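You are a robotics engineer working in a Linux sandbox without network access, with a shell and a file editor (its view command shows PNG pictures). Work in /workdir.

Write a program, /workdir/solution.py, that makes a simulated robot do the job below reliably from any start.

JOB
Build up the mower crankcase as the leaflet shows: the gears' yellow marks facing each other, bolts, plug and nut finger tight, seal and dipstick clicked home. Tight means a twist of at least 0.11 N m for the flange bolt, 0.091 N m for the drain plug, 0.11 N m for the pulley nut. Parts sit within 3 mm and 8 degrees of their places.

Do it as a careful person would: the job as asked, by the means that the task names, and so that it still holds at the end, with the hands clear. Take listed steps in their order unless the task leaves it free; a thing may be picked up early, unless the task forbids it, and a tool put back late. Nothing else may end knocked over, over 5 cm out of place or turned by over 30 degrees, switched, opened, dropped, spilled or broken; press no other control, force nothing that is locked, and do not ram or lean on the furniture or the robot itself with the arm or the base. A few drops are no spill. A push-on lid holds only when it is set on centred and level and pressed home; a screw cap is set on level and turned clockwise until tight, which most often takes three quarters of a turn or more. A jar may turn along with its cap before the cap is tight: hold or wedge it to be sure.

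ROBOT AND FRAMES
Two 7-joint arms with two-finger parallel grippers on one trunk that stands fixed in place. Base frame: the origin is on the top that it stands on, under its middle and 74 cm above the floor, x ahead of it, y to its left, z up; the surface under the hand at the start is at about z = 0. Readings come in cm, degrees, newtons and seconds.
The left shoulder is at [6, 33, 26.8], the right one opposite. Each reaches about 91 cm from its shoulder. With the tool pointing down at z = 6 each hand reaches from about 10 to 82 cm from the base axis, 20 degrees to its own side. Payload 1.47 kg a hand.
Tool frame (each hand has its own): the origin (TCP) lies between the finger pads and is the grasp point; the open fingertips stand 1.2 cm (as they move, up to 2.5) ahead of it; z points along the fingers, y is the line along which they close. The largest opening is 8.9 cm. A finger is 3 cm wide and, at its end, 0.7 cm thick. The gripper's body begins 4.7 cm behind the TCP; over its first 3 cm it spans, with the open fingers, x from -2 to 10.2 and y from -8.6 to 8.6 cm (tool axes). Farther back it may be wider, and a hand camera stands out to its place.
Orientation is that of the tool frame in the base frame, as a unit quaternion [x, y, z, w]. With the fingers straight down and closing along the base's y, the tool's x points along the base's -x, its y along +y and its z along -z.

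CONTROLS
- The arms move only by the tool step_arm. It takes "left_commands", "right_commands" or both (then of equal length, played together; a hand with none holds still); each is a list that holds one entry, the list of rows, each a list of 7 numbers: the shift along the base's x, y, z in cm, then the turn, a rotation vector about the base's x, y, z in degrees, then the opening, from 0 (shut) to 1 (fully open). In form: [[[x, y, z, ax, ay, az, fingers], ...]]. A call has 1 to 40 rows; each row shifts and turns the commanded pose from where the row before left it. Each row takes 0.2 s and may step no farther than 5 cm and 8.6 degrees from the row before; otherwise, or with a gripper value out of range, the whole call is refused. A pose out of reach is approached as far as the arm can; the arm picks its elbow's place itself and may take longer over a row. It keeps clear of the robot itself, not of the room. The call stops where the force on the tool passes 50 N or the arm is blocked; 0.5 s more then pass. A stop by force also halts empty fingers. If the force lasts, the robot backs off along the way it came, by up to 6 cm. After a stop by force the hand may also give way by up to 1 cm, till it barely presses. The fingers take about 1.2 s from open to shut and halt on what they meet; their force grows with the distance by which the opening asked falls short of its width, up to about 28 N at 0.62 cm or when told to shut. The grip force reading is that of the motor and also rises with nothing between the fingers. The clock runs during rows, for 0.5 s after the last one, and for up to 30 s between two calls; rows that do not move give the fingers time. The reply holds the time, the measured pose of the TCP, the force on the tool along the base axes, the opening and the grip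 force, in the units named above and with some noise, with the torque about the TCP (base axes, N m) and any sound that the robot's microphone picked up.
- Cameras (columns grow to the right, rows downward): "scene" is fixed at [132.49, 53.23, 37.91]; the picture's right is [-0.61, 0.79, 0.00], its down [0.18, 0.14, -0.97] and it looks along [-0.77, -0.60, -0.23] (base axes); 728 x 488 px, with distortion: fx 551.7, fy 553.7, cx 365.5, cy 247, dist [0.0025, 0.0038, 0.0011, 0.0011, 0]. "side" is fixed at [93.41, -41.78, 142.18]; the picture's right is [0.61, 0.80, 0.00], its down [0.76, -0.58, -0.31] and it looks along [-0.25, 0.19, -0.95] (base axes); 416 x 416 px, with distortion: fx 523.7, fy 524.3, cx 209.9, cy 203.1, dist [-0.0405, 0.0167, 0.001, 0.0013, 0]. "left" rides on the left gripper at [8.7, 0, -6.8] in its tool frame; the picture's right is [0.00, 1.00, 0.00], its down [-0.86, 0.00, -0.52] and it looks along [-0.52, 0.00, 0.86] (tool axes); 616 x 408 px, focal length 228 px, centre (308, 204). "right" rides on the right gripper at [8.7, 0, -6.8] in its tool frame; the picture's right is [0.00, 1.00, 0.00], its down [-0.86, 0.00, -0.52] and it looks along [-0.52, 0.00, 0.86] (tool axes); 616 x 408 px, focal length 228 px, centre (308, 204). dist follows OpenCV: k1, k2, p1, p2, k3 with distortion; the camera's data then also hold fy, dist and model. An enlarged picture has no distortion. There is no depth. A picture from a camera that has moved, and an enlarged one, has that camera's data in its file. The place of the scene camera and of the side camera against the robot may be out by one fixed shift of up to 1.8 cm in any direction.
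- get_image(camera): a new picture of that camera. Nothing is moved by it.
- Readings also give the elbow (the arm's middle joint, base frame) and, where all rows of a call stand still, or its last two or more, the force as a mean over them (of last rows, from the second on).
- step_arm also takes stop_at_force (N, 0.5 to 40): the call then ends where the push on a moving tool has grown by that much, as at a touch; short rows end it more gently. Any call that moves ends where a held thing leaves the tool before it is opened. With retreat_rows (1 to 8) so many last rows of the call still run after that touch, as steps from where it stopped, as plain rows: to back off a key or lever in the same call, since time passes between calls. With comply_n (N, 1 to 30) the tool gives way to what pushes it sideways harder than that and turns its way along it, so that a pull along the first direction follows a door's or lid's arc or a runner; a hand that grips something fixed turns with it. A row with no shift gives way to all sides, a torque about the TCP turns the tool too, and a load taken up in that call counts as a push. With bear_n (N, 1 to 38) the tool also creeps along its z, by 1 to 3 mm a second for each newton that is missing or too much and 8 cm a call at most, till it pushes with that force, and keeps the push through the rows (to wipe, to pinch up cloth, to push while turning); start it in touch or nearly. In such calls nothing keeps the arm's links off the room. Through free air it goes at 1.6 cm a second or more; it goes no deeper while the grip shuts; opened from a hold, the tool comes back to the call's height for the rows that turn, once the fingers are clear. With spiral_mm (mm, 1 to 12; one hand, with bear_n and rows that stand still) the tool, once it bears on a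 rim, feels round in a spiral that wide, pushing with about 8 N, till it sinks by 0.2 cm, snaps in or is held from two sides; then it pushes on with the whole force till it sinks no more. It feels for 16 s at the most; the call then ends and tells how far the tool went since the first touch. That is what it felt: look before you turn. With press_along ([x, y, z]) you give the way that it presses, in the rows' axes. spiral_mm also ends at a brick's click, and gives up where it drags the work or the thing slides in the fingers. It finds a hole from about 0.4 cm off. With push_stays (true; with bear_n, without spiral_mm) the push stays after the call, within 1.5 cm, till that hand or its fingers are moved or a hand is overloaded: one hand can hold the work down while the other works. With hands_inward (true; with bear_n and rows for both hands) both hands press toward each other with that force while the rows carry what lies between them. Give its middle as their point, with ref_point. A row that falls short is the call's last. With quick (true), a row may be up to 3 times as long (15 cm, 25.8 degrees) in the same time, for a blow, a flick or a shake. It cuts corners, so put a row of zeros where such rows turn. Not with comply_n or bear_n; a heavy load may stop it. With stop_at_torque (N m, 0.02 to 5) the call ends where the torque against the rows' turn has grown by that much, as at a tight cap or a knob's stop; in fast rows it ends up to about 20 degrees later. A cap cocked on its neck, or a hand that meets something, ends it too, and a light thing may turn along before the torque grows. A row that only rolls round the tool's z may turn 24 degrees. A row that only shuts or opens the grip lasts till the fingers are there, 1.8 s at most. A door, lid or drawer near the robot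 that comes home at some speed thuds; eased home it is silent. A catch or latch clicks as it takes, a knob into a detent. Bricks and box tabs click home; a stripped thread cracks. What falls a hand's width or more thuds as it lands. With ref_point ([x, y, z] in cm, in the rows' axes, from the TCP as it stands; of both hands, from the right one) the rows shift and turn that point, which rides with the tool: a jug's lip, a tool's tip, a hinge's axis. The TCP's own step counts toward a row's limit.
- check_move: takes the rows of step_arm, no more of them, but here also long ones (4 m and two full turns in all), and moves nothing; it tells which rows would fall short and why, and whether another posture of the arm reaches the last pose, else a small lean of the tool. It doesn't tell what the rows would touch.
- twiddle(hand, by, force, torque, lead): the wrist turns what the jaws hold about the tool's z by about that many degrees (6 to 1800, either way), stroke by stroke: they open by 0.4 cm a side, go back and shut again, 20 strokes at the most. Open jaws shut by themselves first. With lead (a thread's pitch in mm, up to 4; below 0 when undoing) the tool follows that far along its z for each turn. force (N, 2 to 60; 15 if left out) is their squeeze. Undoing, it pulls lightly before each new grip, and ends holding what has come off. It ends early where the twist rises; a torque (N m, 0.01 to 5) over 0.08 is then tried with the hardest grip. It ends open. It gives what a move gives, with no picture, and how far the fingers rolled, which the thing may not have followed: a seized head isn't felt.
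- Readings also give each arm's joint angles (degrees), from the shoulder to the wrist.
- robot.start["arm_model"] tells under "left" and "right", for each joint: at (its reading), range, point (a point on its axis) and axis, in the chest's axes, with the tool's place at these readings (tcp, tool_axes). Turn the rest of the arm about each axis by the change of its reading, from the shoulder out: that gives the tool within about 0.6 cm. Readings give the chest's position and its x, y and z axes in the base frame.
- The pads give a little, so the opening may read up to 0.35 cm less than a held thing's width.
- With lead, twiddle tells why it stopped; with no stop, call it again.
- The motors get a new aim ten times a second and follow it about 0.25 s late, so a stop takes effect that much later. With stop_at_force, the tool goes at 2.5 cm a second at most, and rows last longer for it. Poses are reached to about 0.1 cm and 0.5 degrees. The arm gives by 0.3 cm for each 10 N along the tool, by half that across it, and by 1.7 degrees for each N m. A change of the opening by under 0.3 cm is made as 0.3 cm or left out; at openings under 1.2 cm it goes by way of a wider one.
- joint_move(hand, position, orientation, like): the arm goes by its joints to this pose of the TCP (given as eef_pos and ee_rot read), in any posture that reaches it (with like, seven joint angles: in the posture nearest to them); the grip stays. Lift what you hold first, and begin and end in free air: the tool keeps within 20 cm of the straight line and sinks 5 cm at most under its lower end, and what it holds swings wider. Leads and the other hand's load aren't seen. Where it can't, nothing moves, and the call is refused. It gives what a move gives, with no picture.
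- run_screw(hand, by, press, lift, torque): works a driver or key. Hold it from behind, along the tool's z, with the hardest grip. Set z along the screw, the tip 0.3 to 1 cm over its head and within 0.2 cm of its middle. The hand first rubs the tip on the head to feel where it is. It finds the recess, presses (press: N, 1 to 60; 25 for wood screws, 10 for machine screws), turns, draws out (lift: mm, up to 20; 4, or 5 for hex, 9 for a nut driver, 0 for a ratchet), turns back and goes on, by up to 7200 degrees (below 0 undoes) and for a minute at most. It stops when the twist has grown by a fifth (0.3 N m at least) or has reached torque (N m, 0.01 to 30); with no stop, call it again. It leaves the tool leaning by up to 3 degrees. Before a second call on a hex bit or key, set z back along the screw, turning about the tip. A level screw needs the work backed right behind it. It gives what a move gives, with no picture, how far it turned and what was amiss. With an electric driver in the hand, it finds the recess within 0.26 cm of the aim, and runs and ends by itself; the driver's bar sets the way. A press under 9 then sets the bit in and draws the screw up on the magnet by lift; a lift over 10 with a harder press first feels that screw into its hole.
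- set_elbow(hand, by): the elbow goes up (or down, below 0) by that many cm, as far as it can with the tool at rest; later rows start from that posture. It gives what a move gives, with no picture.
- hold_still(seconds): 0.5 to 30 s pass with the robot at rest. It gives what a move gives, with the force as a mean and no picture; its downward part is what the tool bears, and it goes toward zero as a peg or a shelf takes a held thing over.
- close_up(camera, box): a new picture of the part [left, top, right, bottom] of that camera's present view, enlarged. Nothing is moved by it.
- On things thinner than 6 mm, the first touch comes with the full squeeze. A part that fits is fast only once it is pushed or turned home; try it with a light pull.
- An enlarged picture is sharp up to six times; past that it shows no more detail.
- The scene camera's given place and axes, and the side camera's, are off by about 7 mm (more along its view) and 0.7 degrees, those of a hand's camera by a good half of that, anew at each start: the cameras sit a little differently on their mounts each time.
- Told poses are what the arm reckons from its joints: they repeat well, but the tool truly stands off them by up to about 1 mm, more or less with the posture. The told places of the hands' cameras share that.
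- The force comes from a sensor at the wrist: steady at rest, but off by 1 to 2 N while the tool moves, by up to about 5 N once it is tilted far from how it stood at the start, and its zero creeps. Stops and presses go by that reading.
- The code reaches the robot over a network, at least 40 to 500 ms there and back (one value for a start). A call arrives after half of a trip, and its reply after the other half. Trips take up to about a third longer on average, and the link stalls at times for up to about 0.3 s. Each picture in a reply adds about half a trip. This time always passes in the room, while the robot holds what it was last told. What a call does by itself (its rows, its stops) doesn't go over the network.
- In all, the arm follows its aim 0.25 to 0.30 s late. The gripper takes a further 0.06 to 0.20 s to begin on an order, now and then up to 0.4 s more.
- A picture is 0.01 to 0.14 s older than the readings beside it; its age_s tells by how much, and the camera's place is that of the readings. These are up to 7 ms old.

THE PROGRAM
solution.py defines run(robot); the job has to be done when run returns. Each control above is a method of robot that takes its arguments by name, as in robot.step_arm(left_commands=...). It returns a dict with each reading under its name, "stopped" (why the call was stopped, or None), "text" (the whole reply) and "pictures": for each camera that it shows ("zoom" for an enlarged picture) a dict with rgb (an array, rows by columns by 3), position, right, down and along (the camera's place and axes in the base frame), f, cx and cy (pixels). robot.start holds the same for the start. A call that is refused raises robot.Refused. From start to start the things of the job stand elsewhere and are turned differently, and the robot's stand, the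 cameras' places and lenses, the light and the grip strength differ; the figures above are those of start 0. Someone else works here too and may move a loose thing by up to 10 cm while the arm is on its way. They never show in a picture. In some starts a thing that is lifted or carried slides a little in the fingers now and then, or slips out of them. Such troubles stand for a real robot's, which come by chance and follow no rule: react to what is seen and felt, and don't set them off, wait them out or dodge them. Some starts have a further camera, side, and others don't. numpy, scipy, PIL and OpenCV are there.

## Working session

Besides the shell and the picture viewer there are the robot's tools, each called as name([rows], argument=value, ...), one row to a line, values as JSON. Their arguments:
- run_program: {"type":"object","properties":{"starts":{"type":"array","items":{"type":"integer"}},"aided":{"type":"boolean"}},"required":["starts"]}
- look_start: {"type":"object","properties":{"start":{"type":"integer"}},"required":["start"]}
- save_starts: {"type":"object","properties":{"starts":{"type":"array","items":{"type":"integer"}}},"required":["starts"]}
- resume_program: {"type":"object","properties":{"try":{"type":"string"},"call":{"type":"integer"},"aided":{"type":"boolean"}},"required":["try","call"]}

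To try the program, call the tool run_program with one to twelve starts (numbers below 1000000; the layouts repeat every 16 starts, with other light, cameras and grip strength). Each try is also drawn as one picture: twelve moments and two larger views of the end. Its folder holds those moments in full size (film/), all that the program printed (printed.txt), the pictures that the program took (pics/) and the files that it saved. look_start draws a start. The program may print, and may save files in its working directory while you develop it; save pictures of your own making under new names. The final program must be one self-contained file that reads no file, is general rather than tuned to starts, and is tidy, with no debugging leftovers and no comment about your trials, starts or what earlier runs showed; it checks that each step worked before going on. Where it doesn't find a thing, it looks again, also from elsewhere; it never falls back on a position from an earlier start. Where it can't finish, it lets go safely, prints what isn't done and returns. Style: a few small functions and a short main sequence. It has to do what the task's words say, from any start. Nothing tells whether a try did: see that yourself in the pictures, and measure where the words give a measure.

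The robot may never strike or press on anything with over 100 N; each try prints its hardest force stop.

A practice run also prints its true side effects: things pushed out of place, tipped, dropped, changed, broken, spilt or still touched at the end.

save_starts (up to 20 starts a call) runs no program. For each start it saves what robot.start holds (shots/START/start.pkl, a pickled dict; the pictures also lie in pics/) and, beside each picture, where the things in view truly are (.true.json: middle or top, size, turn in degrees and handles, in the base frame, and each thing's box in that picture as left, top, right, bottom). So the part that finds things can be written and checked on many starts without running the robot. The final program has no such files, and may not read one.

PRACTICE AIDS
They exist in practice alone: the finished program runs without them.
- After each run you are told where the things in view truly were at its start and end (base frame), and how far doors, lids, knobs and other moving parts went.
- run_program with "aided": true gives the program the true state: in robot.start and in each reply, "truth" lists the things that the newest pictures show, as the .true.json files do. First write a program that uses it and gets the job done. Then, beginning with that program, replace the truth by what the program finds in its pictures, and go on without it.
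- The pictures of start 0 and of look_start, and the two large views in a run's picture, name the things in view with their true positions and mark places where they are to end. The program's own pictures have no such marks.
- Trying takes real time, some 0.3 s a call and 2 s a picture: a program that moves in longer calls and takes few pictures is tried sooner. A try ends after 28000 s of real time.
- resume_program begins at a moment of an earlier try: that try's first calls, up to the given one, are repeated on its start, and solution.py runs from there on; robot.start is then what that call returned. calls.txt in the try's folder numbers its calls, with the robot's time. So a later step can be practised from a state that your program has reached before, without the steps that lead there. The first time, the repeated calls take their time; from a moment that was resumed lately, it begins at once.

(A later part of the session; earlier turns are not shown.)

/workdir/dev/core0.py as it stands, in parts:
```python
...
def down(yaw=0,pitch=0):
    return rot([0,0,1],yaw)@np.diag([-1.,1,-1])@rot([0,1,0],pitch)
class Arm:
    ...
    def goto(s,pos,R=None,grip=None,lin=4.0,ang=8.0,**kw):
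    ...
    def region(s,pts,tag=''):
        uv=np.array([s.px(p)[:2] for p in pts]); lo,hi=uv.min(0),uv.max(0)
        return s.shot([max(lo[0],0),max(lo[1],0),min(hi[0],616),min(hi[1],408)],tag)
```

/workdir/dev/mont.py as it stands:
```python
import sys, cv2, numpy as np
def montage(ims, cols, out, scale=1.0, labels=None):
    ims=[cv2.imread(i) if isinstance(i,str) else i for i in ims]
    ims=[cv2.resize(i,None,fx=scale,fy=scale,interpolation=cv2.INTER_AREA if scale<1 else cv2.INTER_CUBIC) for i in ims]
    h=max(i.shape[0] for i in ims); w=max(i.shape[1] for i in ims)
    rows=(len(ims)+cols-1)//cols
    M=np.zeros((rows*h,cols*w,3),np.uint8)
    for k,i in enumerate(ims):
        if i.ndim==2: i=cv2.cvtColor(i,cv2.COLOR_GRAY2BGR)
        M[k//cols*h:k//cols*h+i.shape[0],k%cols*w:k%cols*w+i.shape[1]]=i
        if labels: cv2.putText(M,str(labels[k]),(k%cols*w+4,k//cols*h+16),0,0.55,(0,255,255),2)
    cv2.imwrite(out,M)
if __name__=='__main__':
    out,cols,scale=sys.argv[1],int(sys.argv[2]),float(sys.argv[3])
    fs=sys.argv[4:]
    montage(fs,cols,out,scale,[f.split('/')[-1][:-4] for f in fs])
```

View /workdir/runs/004_start1/film.png

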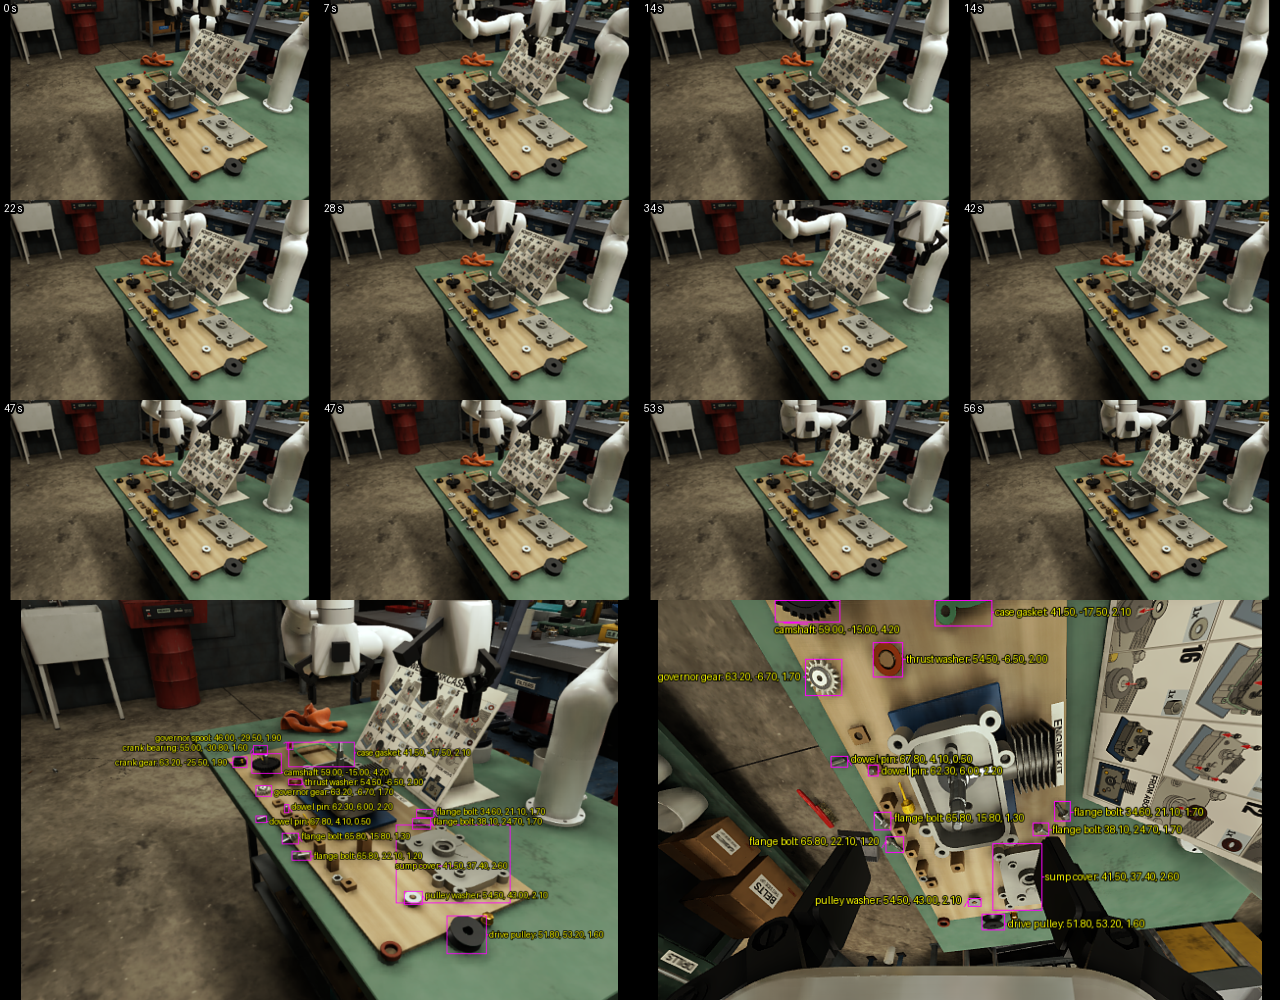

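```bash
cd /workdir
cat > dev/e3.py <<'E'
def run(robot):
    log=[]
    L,R=Arm(robot,'left',log),Arm(robot,'right',log)
    c=[t for t in robot.start['truth'] if t['name']=='case gasket'][0]['centre'][1]+27.5
    C=np.array([49,c,8.])
    L.goto([42,48,33],down(90)); R.goto([42,-48,33],down(-90))
    for A,sg in ((L,1),(R,-1)):
        for yaw,dy,z in ((0,0,24),(90,0,24),(180,0,24),(270,0,24),(180,15,30)):
            r=A.goto([49,c+sg*dy,z],down(yaw*sg))
            A.region([C+[a*8,b*10.5,0] for a in(-1,1) for b in(-1,1)],'cal')
        for x,y in ((61,12),(41,12),(41,35),(60,35)):
            r=A.goto([x-6,c+sg*y,32],down(180,15))
            A.region([[x+a*11,c+sg*y+b*14,1] for a in(-1,1) for b in(-1,1)],'tile')
        A.goto([42,48*sg,33],down(180))
    pickle.dump(log,open('log.pkl','wb'))
E
cat dev/core0.py dev/e3.py > solution.py
cat > dev/util.py <<'E'
import numpy as np, cv2, pickle, json, sys
from scipy.spatial.transform import Rotation as Rot
from mont import montage
np.set_printoptions(precision=3,suppress=True,linewidth=160)
def rect(p,x0,x1,y0,y1,z,ppc):
    X,Y=np.meshgrid(np.arange(x0,x1,1/ppc),np.arange(y0,y1,1/ppc),indexing='ij')
    P=np.stack([X,Y,X*0+z],-1)-p['position']
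    d=P@p['along']; u=p['cx']+p['f']*(P@p['right'])/d; v=p['cy']+p['f']*(P@p['down'])/d
    return cv2.remap(np.ascontiguousarray(p['rgb'][...,::-1]),u.astype('f4'),v.astype('f4'),cv2.INTER_CUBIC)
E
```

```text
(no output)
```

run_program(starts=[1,2,6,7,10,12,13,14,15], aided=true)

```text
start 1: the program ran to its end; ended at 73 s after 40 calls; force stops 0; side effects: none; picture: runs/005_start1/film.png
truly, at the start (base frame, cm): crank gear middle [63.2, -25.5, 1.9], turned 104.0 degrees; camshaft middle [59.0, -15.0, 4.2], turned 90.0 degrees; governor gear middle [63.2, -6.7, 1.7], turned -109.0 degrees; governor spool middle [46.0, -29.5, 1.9], turned 19.0 degrees; thrust washer middle [54.5, -6.5, 2.0], turned 90.0 degrees; crank bearing middle [55.0, -30.8, 1.6], turned -136.0 degrees; dowel pin middle [67.8, 4.1, 0.5], turned 95.0 degrees; dowel pin middle [62.3, 6.0, 2.2], turned 90.0 degrees; case gasket middle [41.5, -17.5, 2.1], turned 90.0 degrees; sump cover middle [41.5, 37.4, 2.6], turned 90.0 degrees; drive pulley middle [51.8, 53.2, 1.6], turned 85.0 degrees; pulley washer middle [54.5, 43.0, 2.1], turned 90.0 degrees; flange bolt middle [65.8, 15.8, 1.3], turned -5.0 degrees; flange bolt middle [34.6, 21.1, 1.7], turned -111.0 degrees; flange bolt middle [38.1, 24.7, 1.7], turned 171.0 degrees; flange bolt middle [65.8, 22.1, 1.2], turned -23.0 degrees
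truly, at the end (base frame, cm): crank gear middle [63.2, -25.5, 1.9], turned 104.0 degrees; camshaft middle [59.0, -15.0, 4.2], turned 90.0 degrees; governor gear middle [63.2, -6.7, 1.7], turned -109.0 degrees; governor spool middle [46.0, -29.5, 1.9], turned 19.0 degrees; thrust washer middle [54.5, -6.5, 2.0], turned 90.0 degrees; crank bearing middle [55.0, -30.8, 1.6], turned -136.0 degrees; dowel pin middle [67.8, 4.1, 0.5], turned 95.0 degrees; dowel pin middle [62.3, 6.0, 2.2], turned 90.0 degrees; case gasket middle [41.5, -17.5, 2.1], turned 90.0 degrees; sump cover middle [41.5, 37.4, 2.6], turned 90.0 degrees; drive pulley middle [51.8, 53.2, 1.6], turned 85.0 degrees; pulley washer middle [54.5, 43.0, 2.1], turned 90.0 degrees; flange bolt middle [65.8, 15.8, 1.3], turned -5.0 degrees; flange bolt middle [34.6, 21.1, 1.7], turned -111.0 degrees; flange bolt middle [38.1, 24.7, 1.7], turned 171.0 degrees; flange bolt middle [65.8, 22.1, 1.2], turned -23.0 degrees

start 2: the program ran to its end; ended at 83 s after 40 calls; force stops 0; side effects: none; picture: runs/005_start2/film.png
truly, at the start (base frame, cm): crank gear middle [64.2, -35.7, 1.9], turned -140.0 degrees; camshaft middle [62.1, -20.6, 4.0], turned 17.0 degrees; governor gear middle [62.0, -11.5, 1.7], turned 90.0 degrees; governor spool middle [52.7, -18.0, 1.9], turned -27.0 degrees; thrust washer middle [54.5, -11.5, 2.0], turned 90.0 degrees; crank bearing middle [55.0, -30.8, 1.6], turned -170.0 degrees; dowel pin middle [63.3, -0.9, 2.0], turned -36.0 degrees; dowel pin middle [66.7, 8.9, 0.5], turned -90.0 degrees; case gasket middle [41.5, -22.5, 2.1], turned 90.0 degrees; sump cover middle [41.5, 32.3, 2.6], turned 90.0 degrees; drive pulley middle [55.1, 26.1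, 2.0], turned 43.0 degrees; pulley washer middle [54.5, 38.0, 2.1], turned 90.0 degrees; flange bolt middle [63.9, 4.3, 1.7], turned 18.0 degrees; flange bolt middle [40.7, 18.4, 1.7], turned 45.0 degrees; flange bolt middle [64.3, 12.2, 1.7], turned 43.0 degrees; flange bolt middle [66.8, 17.6, 0.7], turned -4.0 degrees
truly, at the end (base frame, cm): crank gear middle [64.2, -35.7, 1.9], turned -140.0 degrees; camshaft middle [62.1, -20.6, 4.0], turned 17.0 degrees; governor gear middle [62.0, -11.5, 1.7], turned 90.0 degrees; governor spool middle [52.7, -18.0, 1.9], turned -27.0 degrees; thrust washer middle [54.5, -11.5, 2.0], turned 90.0 degrees; crank bearing middle [55.0, -30.8, 1.6], turned -170.0 degrees; dowel pin middle [63.3, -0.9, 2.0], turned -36.0 degrees; dowel pin middle [66.7, 8.9, 0.5], turned -90.0 degrees; case gasket middle [41.5, -22.5, 2.1], turned 90.0 degrees; sump cover middle [41.5, 32.3, 2.6], turned 90.0 degrees; drive pulley middle [55.1, 26.1, 2.0], turned 43.0 degrees; pulley washer middle [54.5, 38.0, 2.1], turned 90.0 degrees; flange bolt middle [63.9, 4.3, 1.7], turned 18.0 degrees; flange bolt middle [40.7, 18.4, 1.7], turned 45.0 degrees; flange bolt middle [64.3, 12.2, 1.7], turned 43.0 degrees; flange bolt middle [66.8, 17.6, 0.7], turned -4.0 degrees

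start 6: the program ran to its end; ended at 71 s after 40 calls; force stops 0; side effects: none; picture: runs/005_start6/film.png
truly, at the start (base frame, cm): crank gear middle [62.0, -24.5, 1.9], turned 90.0 degrees; camshaft middle [59.0, -15.0, 4.2], turned 90.0 degrees; governor gear middle [64.4, -4.2, 1.7], turned 8.0 degrees; governor spool middle [51.1, -14.2, 1.9], turned 149.0 degrees; thrust washer middle [54.5, -6.5, 2.0], turned 90.0 degrees; crank bearing middle [54.0, -23.5, 1.6], turned 90.0 degrees; dowel pin middle [66.3, -24.2, 1.2], turned -5.0 degrees; dowel pin middle [66.5, -9.3, 1.2], turned -100.0 degrees; case gasket middle [41.5, -17.5, 2.1], turned 90.0 degrees; sump cover middle [36.7, 46.5, 2.5], turned -79.0 degrees; drive pulley middle [59.0, 31.8, 2.0], turned 30.0 degrees; pulley washer middle [54.5, 43.0, 2.1], turned 90.0 degrees; flange bolt middle [49.1, 26.6, 1.7], turned -63.0 degrees; flange bolt middle [60.3, 19.4, 1.7], turned -137.0 degrees; flange bolt middle [64.4, 15.1, 1.7], turned -107.0 degrees; flange bolt middle [67.4, 25.7, 0.9], turned -3.0 degrees
truly, at the end (base frame, cm): crank gear middle [62.0, -24.5, 1.9], turned 90.0 degrees; camshaft middle [59.0, -15.0, 4.2], turned 90.0 degrees; governor gear middle [64.4, -4.2, 1.7], turned 8.0 degrees; governor spool middle [51.1, -14.2, 1.9], turned 149.0 degrees; thrust washer middle [54.5, -6.5, 2.0], turned 90.0 degrees; crank bearing middle [54.0, -23.5, 1.6], turned 90.0 degrees; dowel pin middle [66.3, -24.2, 1.2], turned -5.0 degrees; dowel pin middle [66.5, -9.3, 1.2], turned -100.0 degrees; case gasket middle [41.5, -17.5, 2.1], turned 90.0 degrees; sump cover middle [36.7, 46.5, 2.5], turned -79.0 degrees; drive pulley middle [59.0, 31.8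, 2.0], turned 30.0 degrees; pulley washer middle [54.5, 43.0, 2.1], turned 90.0 degrees; flange bolt middle [49.1, 26.6, 1.7], turned -63.0 degrees; flange bolt middle [60.3, 19.4, 1.7], turned -137.0 degrees; flange bolt middle [64.4, 15.1, 1.7], turned -107.0 degrees; flange bolt middle [67.4, 25.7, 0.9], turned -3.0 degrees

start 7: the program ran to its end; ended at 86 s after 40 calls; force stops 0; side effects: none; picture: runs/005_start7/film.png
truly, at the start (base frame, cm): crank gear middle [63.1, -29.7, 1.9], turned -166.0 degrees; camshaft middle [59.0, -15.0, 4.2], turned 90.0 degrees; governor gear middle [61.1, -4.5, 1.7], turned 15.0 degrees; governor spool middle [52.5, -13.8, 1.9], turned -15.0 degrees; thrust washer middle [54.5, -6.5, 2.0], turned 90.0 degrees; crank bearing middle [63.3, -23.0, 1.6], turned -21.0 degrees; dowel pin middle [66.1, 28.5, 1.2], turned -82.0 degrees; dowel pin middle [65.2, 0.2, 2.2], turned -138.0 degrees; case gasket middle [41.5, -17.5, 2.1], turned 90.0 degrees; sump cover middle [35.6, 42.3, 2.6], turned 6.0 degrees; drive pulley middle [55.3, 35.0, 2.0], turned 90.0 degrees; pulley washer middle [54.5, 43.0, 2.1], turned 90.0 degrees; flange bolt middle [62.9, 15.7, 1.7], turned -45.0 degrees; flange bolt middle [63.8, 6.6, 2.1], turned -2.0 degrees; flange bolt middle [51.7, 26.2, 1.7], turned 131.0 degrees; flange bolt middle [62.3, 28.5, 3.1], turned 90.0 degrees
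truly, at the end (base frame, cm): crank gear middle [63.1, -29.7, 1.9], turned -166.0 degrees; camshaft middle [59.0, -15.0, 4.2], turned 90.0 degrees; governor gear middle [61.1, -4.5, 1.7], turned 15.0 degrees; governor spool middle [52.5, -13.8, 1.9], turned -15.0 degrees; thrust washer middle [54.5, -6.5, 2.0], turned 90.0 degrees; crank bearing middle [63.3, -23.0, 1.6], turned -21.0 degrees; dowel pin middle [66.1, 28.5, 1.2], turned -82.0 degrees; dowel pin middle [65.2, 0.2, 2.2], turned -138.0 degrees; case gasket middle [41.5, -17.5, 2.1], turned 90.0 degrees; sump cover middle [35.6, 42.3, 2.6], turned 6.0 degrees; drive pulley middle [55.3, 35.0, 2.0], turned 90.0 degrees; pulley washer middle [54.5, 43.0, 2.1], turned 90.0 degrees; flange bolt middle [62.9, 15.7, 1.7], turned -45.0 degrees; flange bolt middle [63.8, 6.6, 2.1], turned -2.0 degrees; flange bolt middle [51.7, 26.2, 1.7], turned 131.0 degrees; flange bolt middle [62.3, 28.5, 3.1], turned 90.0 degrees

start 10: the program ran to its end; ended at 76 s after 40 calls; force stops 0; side effects: none; picture: runs/005_start10/film.png
truly, at the start (base frame, cm): crank gear middle [63.4, -26.3, 1.9], turned 77.0 degrees; camshaft middle [59.0, -15.0, 4.2], turned 90.0 degrees; governor gear middle [62.0, -6.5, 1.7], turned 90.0 degrees; governor spool middle [59.3, -21.3, 1.9], turned 168.0 degrees; thrust washer middle [54.5, -6.5, 2.0], turned 90.0 degrees; crank bearing middle [54.0, -23.5, 1.6], turned 90.0 degrees; dowel pin middle [64.2, 1.2, 2.2], turned 80.0 degrees; dowel pin middle [66.1, -6.1, 1.2], turned -167.0 degrees; case gasket middle [41.5, -17.5, 2.1], turned 90.0 degrees; sump cover middle [41.5, 37.4, 2.6], turned 90.0 degrees; drive pulley middle [64.7, 46.3, 2.0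], turned -103.0 degrees; pulley washer middle [54.5, 43.0, 2.1], turned 90.0 degrees; flange bolt middle [47.7, 24.0, 1.7], turned 23.0 degrees; flange bolt middle [63.2, 7.9, 1.7], turned 113.0 degrees; flange bolt middle [58.9, 27.3, 1.7], turned 29.0 degrees; flange bolt middle [66.7, 26.3, 0.7], turned 12.0 degrees
truly, at the end (base frame, cm): crank gear middle [63.4, -26.3, 1.9], turned 77.0 degrees; camshaft middle [59.0, -15.0, 4.2], turned 90.0 degrees; governor gear middle [62.0, -6.5, 1.7], turned 90.0 degrees; governor spool middle [59.3, -21.3, 1.9], turned 168.0 degrees; thrust washer middle [54.5, -6.5, 2.0], turned 90.0 degrees; crank bearing middle [54.0, -23.5, 1.6], turned 90.0 degrees; dowel pin middle [64.2, 1.2, 2.2], turned 80.0 degrees; dowel pin middle [66.1, -6.1, 1.2], turned -167.0 degrees; case gasket middle [41.5, -17.5, 2.1], turned 90.0 degrees; sump cover middle [41.5, 37.4, 2.6], turned 90.0 degrees; drive pulley middle [64.7, 46.3, 2.0], turned -103.0 degrees; pulley washer middle [54.5, 43.0, 2.1], turned 90.0 degrees; flange bolt middle [47.7, 24.0, 1.7], turned 23.0 degrees; flange bolt middle [63.2, 7.9, 1.7], turned 113.0 degrees; flange bolt middle [58.9, 27.3, 1.7], turned 29.0 degrees; flange bolt middle [66.7, 26.3, 0.7], turned 12.0 degrees

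start 12: the program ran to its end; ended at 70 s after 40 calls; force stops 0; side effects: none; picture: runs/005_start12/film.png
truly, at the start (base frame, cm): crank gear middle [63.7, -22.2, 1.9], turned 85.0 degrees; camshaft middle [59.0, -15.0, 4.2], turned 90.0 degrees; governor gear middle [62.0, -6.5, 1.7], turned 90.0 degrees; governor spool middle [61.2, -29.1, 1.9], turned 142.0 degrees; thrust washer middle [54.5, -6.5, 2.0], turned 90.0 degrees; crank bearing middle [54.0, -27.9, 1.6], turned 122.0 degrees; dowel pin middle [66.1, -10.9, 1.2], turned 75.0 degrees; dowel pin middle [66.1, -0.6, 1.2], turned 36.0 degrees; case gasket middle [41.5, -17.5, 2.1], turned 90.0 degrees; sump cover middle [39.8, 39.2, 2.6], turned 64.0 degrees; drive pulley middle [55.3, 35.0, 2.0], turned 90.0 degrees; pulley washer middle [54.5, 43.0, 2.1], turned 90.0 degrees; flange bolt middle [60.1, 8.6, 1.7], turned -120.0 degrees; flange bolt middle [61.9, 19.9, 1.7], turned -29.0 degrees; flange bolt middle [47.1, 23.7, 1.7], turned 46.0 degrees; flange bolt middle [66.2, 18.1, 1.2], turned -13.0 degrees
truly, at the end (base frame, cm): crank gear middle [63.7, -22.2, 1.9], turned 85.0 degrees; camshaft middle [59.0, -15.0, 4.2], turned 90.0 degrees; governor gear middle [62.0, -6.5, 1.7], turned 90.0 degrees; governor spool middle [61.2, -29.1, 1.9], turned 142.0 degrees; thrust washer middle [54.5, -6.5, 2.0], turned 90.0 degrees; crank bearing middle [54.0, -27.9, 1.6], turned 122.0 degrees; dowel pin middle [66.1, -10.9, 1.2], turned 75.0 degrees; dowel pin middle [66.1, -0.6, 1.2], turned 36.0 degrees; case gasket middle [41.5, -17.5, 2.1], turned 90.0 degrees; sump cover middle [39.8, 39.2, 2.6], turned 64.0 degrees; drive pulley middle [55.3, 35.0, 2.0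], turned 90.0 degrees; pulley washer middle [54.5, 43.0, 2.1], turned 90.0 degrees; flange bolt middle [60.1, 8.6, 1.7], turned -120.0 degrees; flange bolt middle [61.9, 19.9, 1.7], turned -29.0 degrees; flange bolt middle [47.1, 23.7, 1.7], turned 46.0 degrees; flange bolt middle [66.2, 18.1, 1.2], turned -13.0 degrees

start 13: the program ran to its end; ended at 73 s after 40 calls; force stops 0; side effects: none; picture: runs/005_start13/film.png
truly, at the start (base frame, cm): crank gear middle [54.4, -35.0, 1.9], turned -47.0 degrees; camshaft middle [64.3, -20.2, 4.0], turned -70.0 degrees; governor gear middle [62.0, -11.5, 1.7], turned 90.0 degrees; governor spool middle [54.8, -17.6, 1.9], turned 93.0 degrees; thrust washer middle [54.5, -11.5, 2.0], turned 90.0 degrees; crank bearing middle [63.5, -29.3, 1.6], turned 145.0 degrees; dowel pin middle [60.4, -37.3, 0.5], turned 165.0 degrees; dowel pin middle [66.4, 13.4, 1.2], turned -20.0 degrees; case gasket middle [41.5, -22.5, 2.1], turned 90.0 degrees; sump cover middle [41.5, 32.3, 2.6], turned 90.0 degrees; drive pulley middle [55.3, 30.0, 2.0], turned 90.0 degrees; pulley washer middle [54.5, 38.0, 2.1], turned 90.0 degrees; flange bolt middle [42.6, 19.3, 1.7], turned 88.0 degrees; flange bolt middle [60.0, 12.0, 1.7], turned 78.0 degrees; flange bolt middle [58.6, 19.9, 1.7], turned 57.0 degrees; flange bolt middle [62.3, 23.5, 3.1], turned 90.0 degrees
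truly, at the end (base frame, cm): crank gear middle [54.4, -35.0, 1.9], turned -47.0 degrees; camshaft middle [64.3, -20.2, 4.0], turned -70.0 degrees; governor gear middle [62.0, -11.5, 1.7], turned 90.0 degrees; governor spool middle [54.8, -17.6, 1.9], turned 93.0 degrees; thrust washer middle [54.5, -11.5, 2.0], turned 90.0 degrees; crank bearing middle [63.5, -29.3, 1.6], turned 145.0 degrees; dowel pin middle [60.4, -37.3, 0.5], turned 165.0 degrees; dowel pin middle [66.4, 13.4, 1.2], turned -20.0 degrees; case gasket middle [41.5, -22.5, 2.1], turned 90.0 degrees; sump cover middle [41.5, 32.3, 2.6], turned 90.0 degrees; drive pulley middle [55.3, 30.0, 2.0], turned 90.0 degrees; pulley washer middle [54.5, 38.0, 2.1], turned 90.0 degrees; flange bolt middle [42.6, 19.3, 1.7], turned 88.0 degrees; flange bolt middle [60.0, 12.0, 1.7], turned 78.0 degrees; flange bolt middle [58.6, 19.9, 1.7], turned 57.0 degrees; flange bolt middle [62.3, 23.5, 3.1], turned 90.0 degrees

start 14: the program ran to its end; ended at 74 s after 40 calls; force stops 0; side effects: none; picture: runs/005_start14/film.png
truly, at the start (base frame, cm): crank gear middle [61.0, -46.5, 1.9], turned 159.0 degrees; camshaft middle [59.0, -35.0, 4.2], turned 90.0 degrees; governor gear middle [62.0, -26.5, 1.7], turned 90.0 degrees; governor spool middle [52.2, -47.8, 1.9], turned 180.0 degrees; thrust washer middle [54.5, -26.5, 2.0], turned 90.0 degrees; crank bearing middle [54.0, -43.5, 1.6], turned 90.0 degrees; dowel pin middle [66.7, -15.5, 0.5], turned -88.0 degrees; dowel pin middle [59.5, -20.0, 2.2], turned -76.0 degrees; case gasket middle [41.5, -37.5, 2.1], turned 90.0 degrees; sump cover middle [41.5, 17.4, 2.6], turned 90.0 degrees; drive pulley middle [58.4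, 32.3, 1.7], turned 41.0 degrees; pulley washer middle [54.5, 23.0, 2.1], turned 90.0 degrees; flange bolt middle [60.7, 1.1, 1.7], turned 93.0 degrees; flange bolt middle [59.5, -11.1, 1.7], turned 101.0 degrees; flange bolt middle [64.1, 5.3, 1.7], turned 85.0 degrees; flange bolt middle [67.6, -3.1, 0.7], turned -4.0 degrees
truly, at the end (base frame, cm): crank gear middle [61.0, -46.5, 1.9], turned 159.0 degrees; camshaft middle [59.0, -35.0, 4.2], turned 90.0 degrees; governor gear middle [62.0, -26.5, 1.7], turned 90.0 degrees; governor spool middle [52.2, -47.8, 1.9], turned 180.0 degrees; thrust washer middle [54.5, -26.5, 2.0], turned 90.0 degrees; crank bearing middle [54.0, -43.5, 1.6], turned 90.0 degrees; dowel pin middle [66.7, -15.5, 0.5], turned -88.0 degrees; dowel pin middle [59.5, -20.0, 2.2], turned -76.0 degrees; case gasket middle [41.5, -37.5, 2.1], turned 90.0 degrees; sump cover middle [41.5, 17.4, 2.6], turned 90.0 degrees; drive pulley middle [58.4, 32.3, 1.7], turned 41.0 degrees; pulley washer middle [54.5, 23.0, 2.1], turned 90.0 degrees; flange bolt middle [60.7, 1.1, 1.7], turned 93.0 degrees; flange bolt middle [59.5, -11.1, 1.7], turned 101.0 degrees; flange bolt middle [64.1, 5.3, 1.7], turned 85.0 degrees; flange bolt middle [67.6, -3.1, 0.7], turned -4.0 degrees

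start 15: the program ran to its end; ended at 83 s after 40 calls; force stops 0; side effects: none; picture: runs/005_start15/film.png
truly, at the start (base frame, cm): crank gear middle [64.3, -44.2, 1.9], turned 37.0 degrees; camshaft middle [59.0, -35.0, 4.2], turned 90.0 degrees; governor gear middle [62.0, -26.5, 1.7], turned 90.0 degrees; governor spool middle [47.2, -50.2, 1.9], turned 161.0 degrees; thrust washer middle [54.5, -26.5, 2.0], turned 90.0 degrees; crank bearing middle [52.8, -47.2, 1.6], turned -54.0 degrees; dowel pin middle [66.4, -32.6, 1.2], turned 59.0 degrees; dowel pin middle [66.7, -10.6, 0.5], turned 94.0 degrees; case gasket middle [41.5, -37.5, 2.1], turned 90.0 degrees; sump cover middle [40.0, 23.8, 2.6], turned -68.0 degrees; drive pulley middle [55.3, 15.0, 2.0], turned 90.0 degrees; pulley washer middle [54.5, 23.0, 2.1], turned 90.0 degrees; flange bolt middle [63.3, -6.1, 1.7], turned -19.0 degrees; flange bolt middle [41.1, 5.3, 1.7], turned -125.0 degrees; flange bolt middle [54.8, 4.7, 1.7], turned 54.0 degrees; flange bolt middle [57.5, 8.6, 1.7], turned -168.0 degrees
truly, at the end (base frame, cm): crank gear middle [64.3, -44.2, 1.9], turned 37.0 degrees; camshaft middle [59.0, -35.0, 4.2], turned 90.0 degrees; governor gear middle [62.0, -26.5, 1.7], turned 90.0 degrees; governor spool middle [47.2, -50.2, 1.9], turned 161.0 degrees; thrust washer middle [54.5, -26.5, 2.0], turned 90.0 degrees; crank bearing middle [52.8, -47.2, 1.6], turned -54.0 degrees; dowel pin middle [66.4, -32.6, 1.2], turned 59.0 degrees; dowel pin middle [66.7, -10.6, 0.5], turned 94.0 degrees; case gasket middle [41.5, -37.5, 2.1], turned 90.0 degrees; sump cover middle [40.0, 23.8, 2.6], turned -68.0 degrees; drive pulley middle [55.3,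 15.0, 2.0], turned 90.0 degrees; pulley washer middle [54.5, 23.0, 2.1], turned 90.0 degrees; flange bolt middle [63.3, -6.1, 1.7], turned -19.0 degrees; flange bolt middle [41.1, 5.3, 1.7], turned -125.0 degrees; flange bolt middle [54.8, 4.7, 1.7], turned 54.0 degrees; flange bolt middle [57.5, 8.6, 1.7], turned -168.0 degrees
```

```bash
cd /workdir; mkdir -p data; for s in 0 3 4 5 8 9 11; do cp runs/004_start$s/log.pkl data/survey$s.pkl; done; for s in 1 2 6 7 10 12 13 14 15; do cp runs/005_start$s/log.pkl data/survey$s.pkl; done
cd dev; python3 -c "
from util import *
ims=[]
for s in range(16):
    log=pickle.load(open(f'../data/survey{s}.pkl','rb'))
    c=[t for t in json.load(open(f'../shots/{s}/pics/000_scene.true.json'))['things'] if t['name']=='case gasket'][0]['centre'][1]+27.5
    T=[p for p in log if p['tag']=='tile']
    x0,x1,ppc=50,71,17
    X,Y=np.meshgrid(np.arange(x0,x1,1/ppc),np.arange(c-47,c+48,1/ppc),indexing='ij')
    best=np.full(X.shape,1e9); out=np.zeros(X.shape+(3,),np.uint8)
    for p in T:
        im=rect(p,x0,x1,c-47,c+48,1,ppc); d=np.hypot(X-p['position'][0],Y-p['position'][1])+1000*(im.sum(-1)==0)
        m=d<best; out[m]=im[m]; best[m]=d[m]
    ims.append(out)
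for k in range(4): montage(ims[k*4:k*4+4],1,f'../tmp/m{k}.png',1,list(range(k*4,k*4+4)))
"
```

```text
(no output)
```

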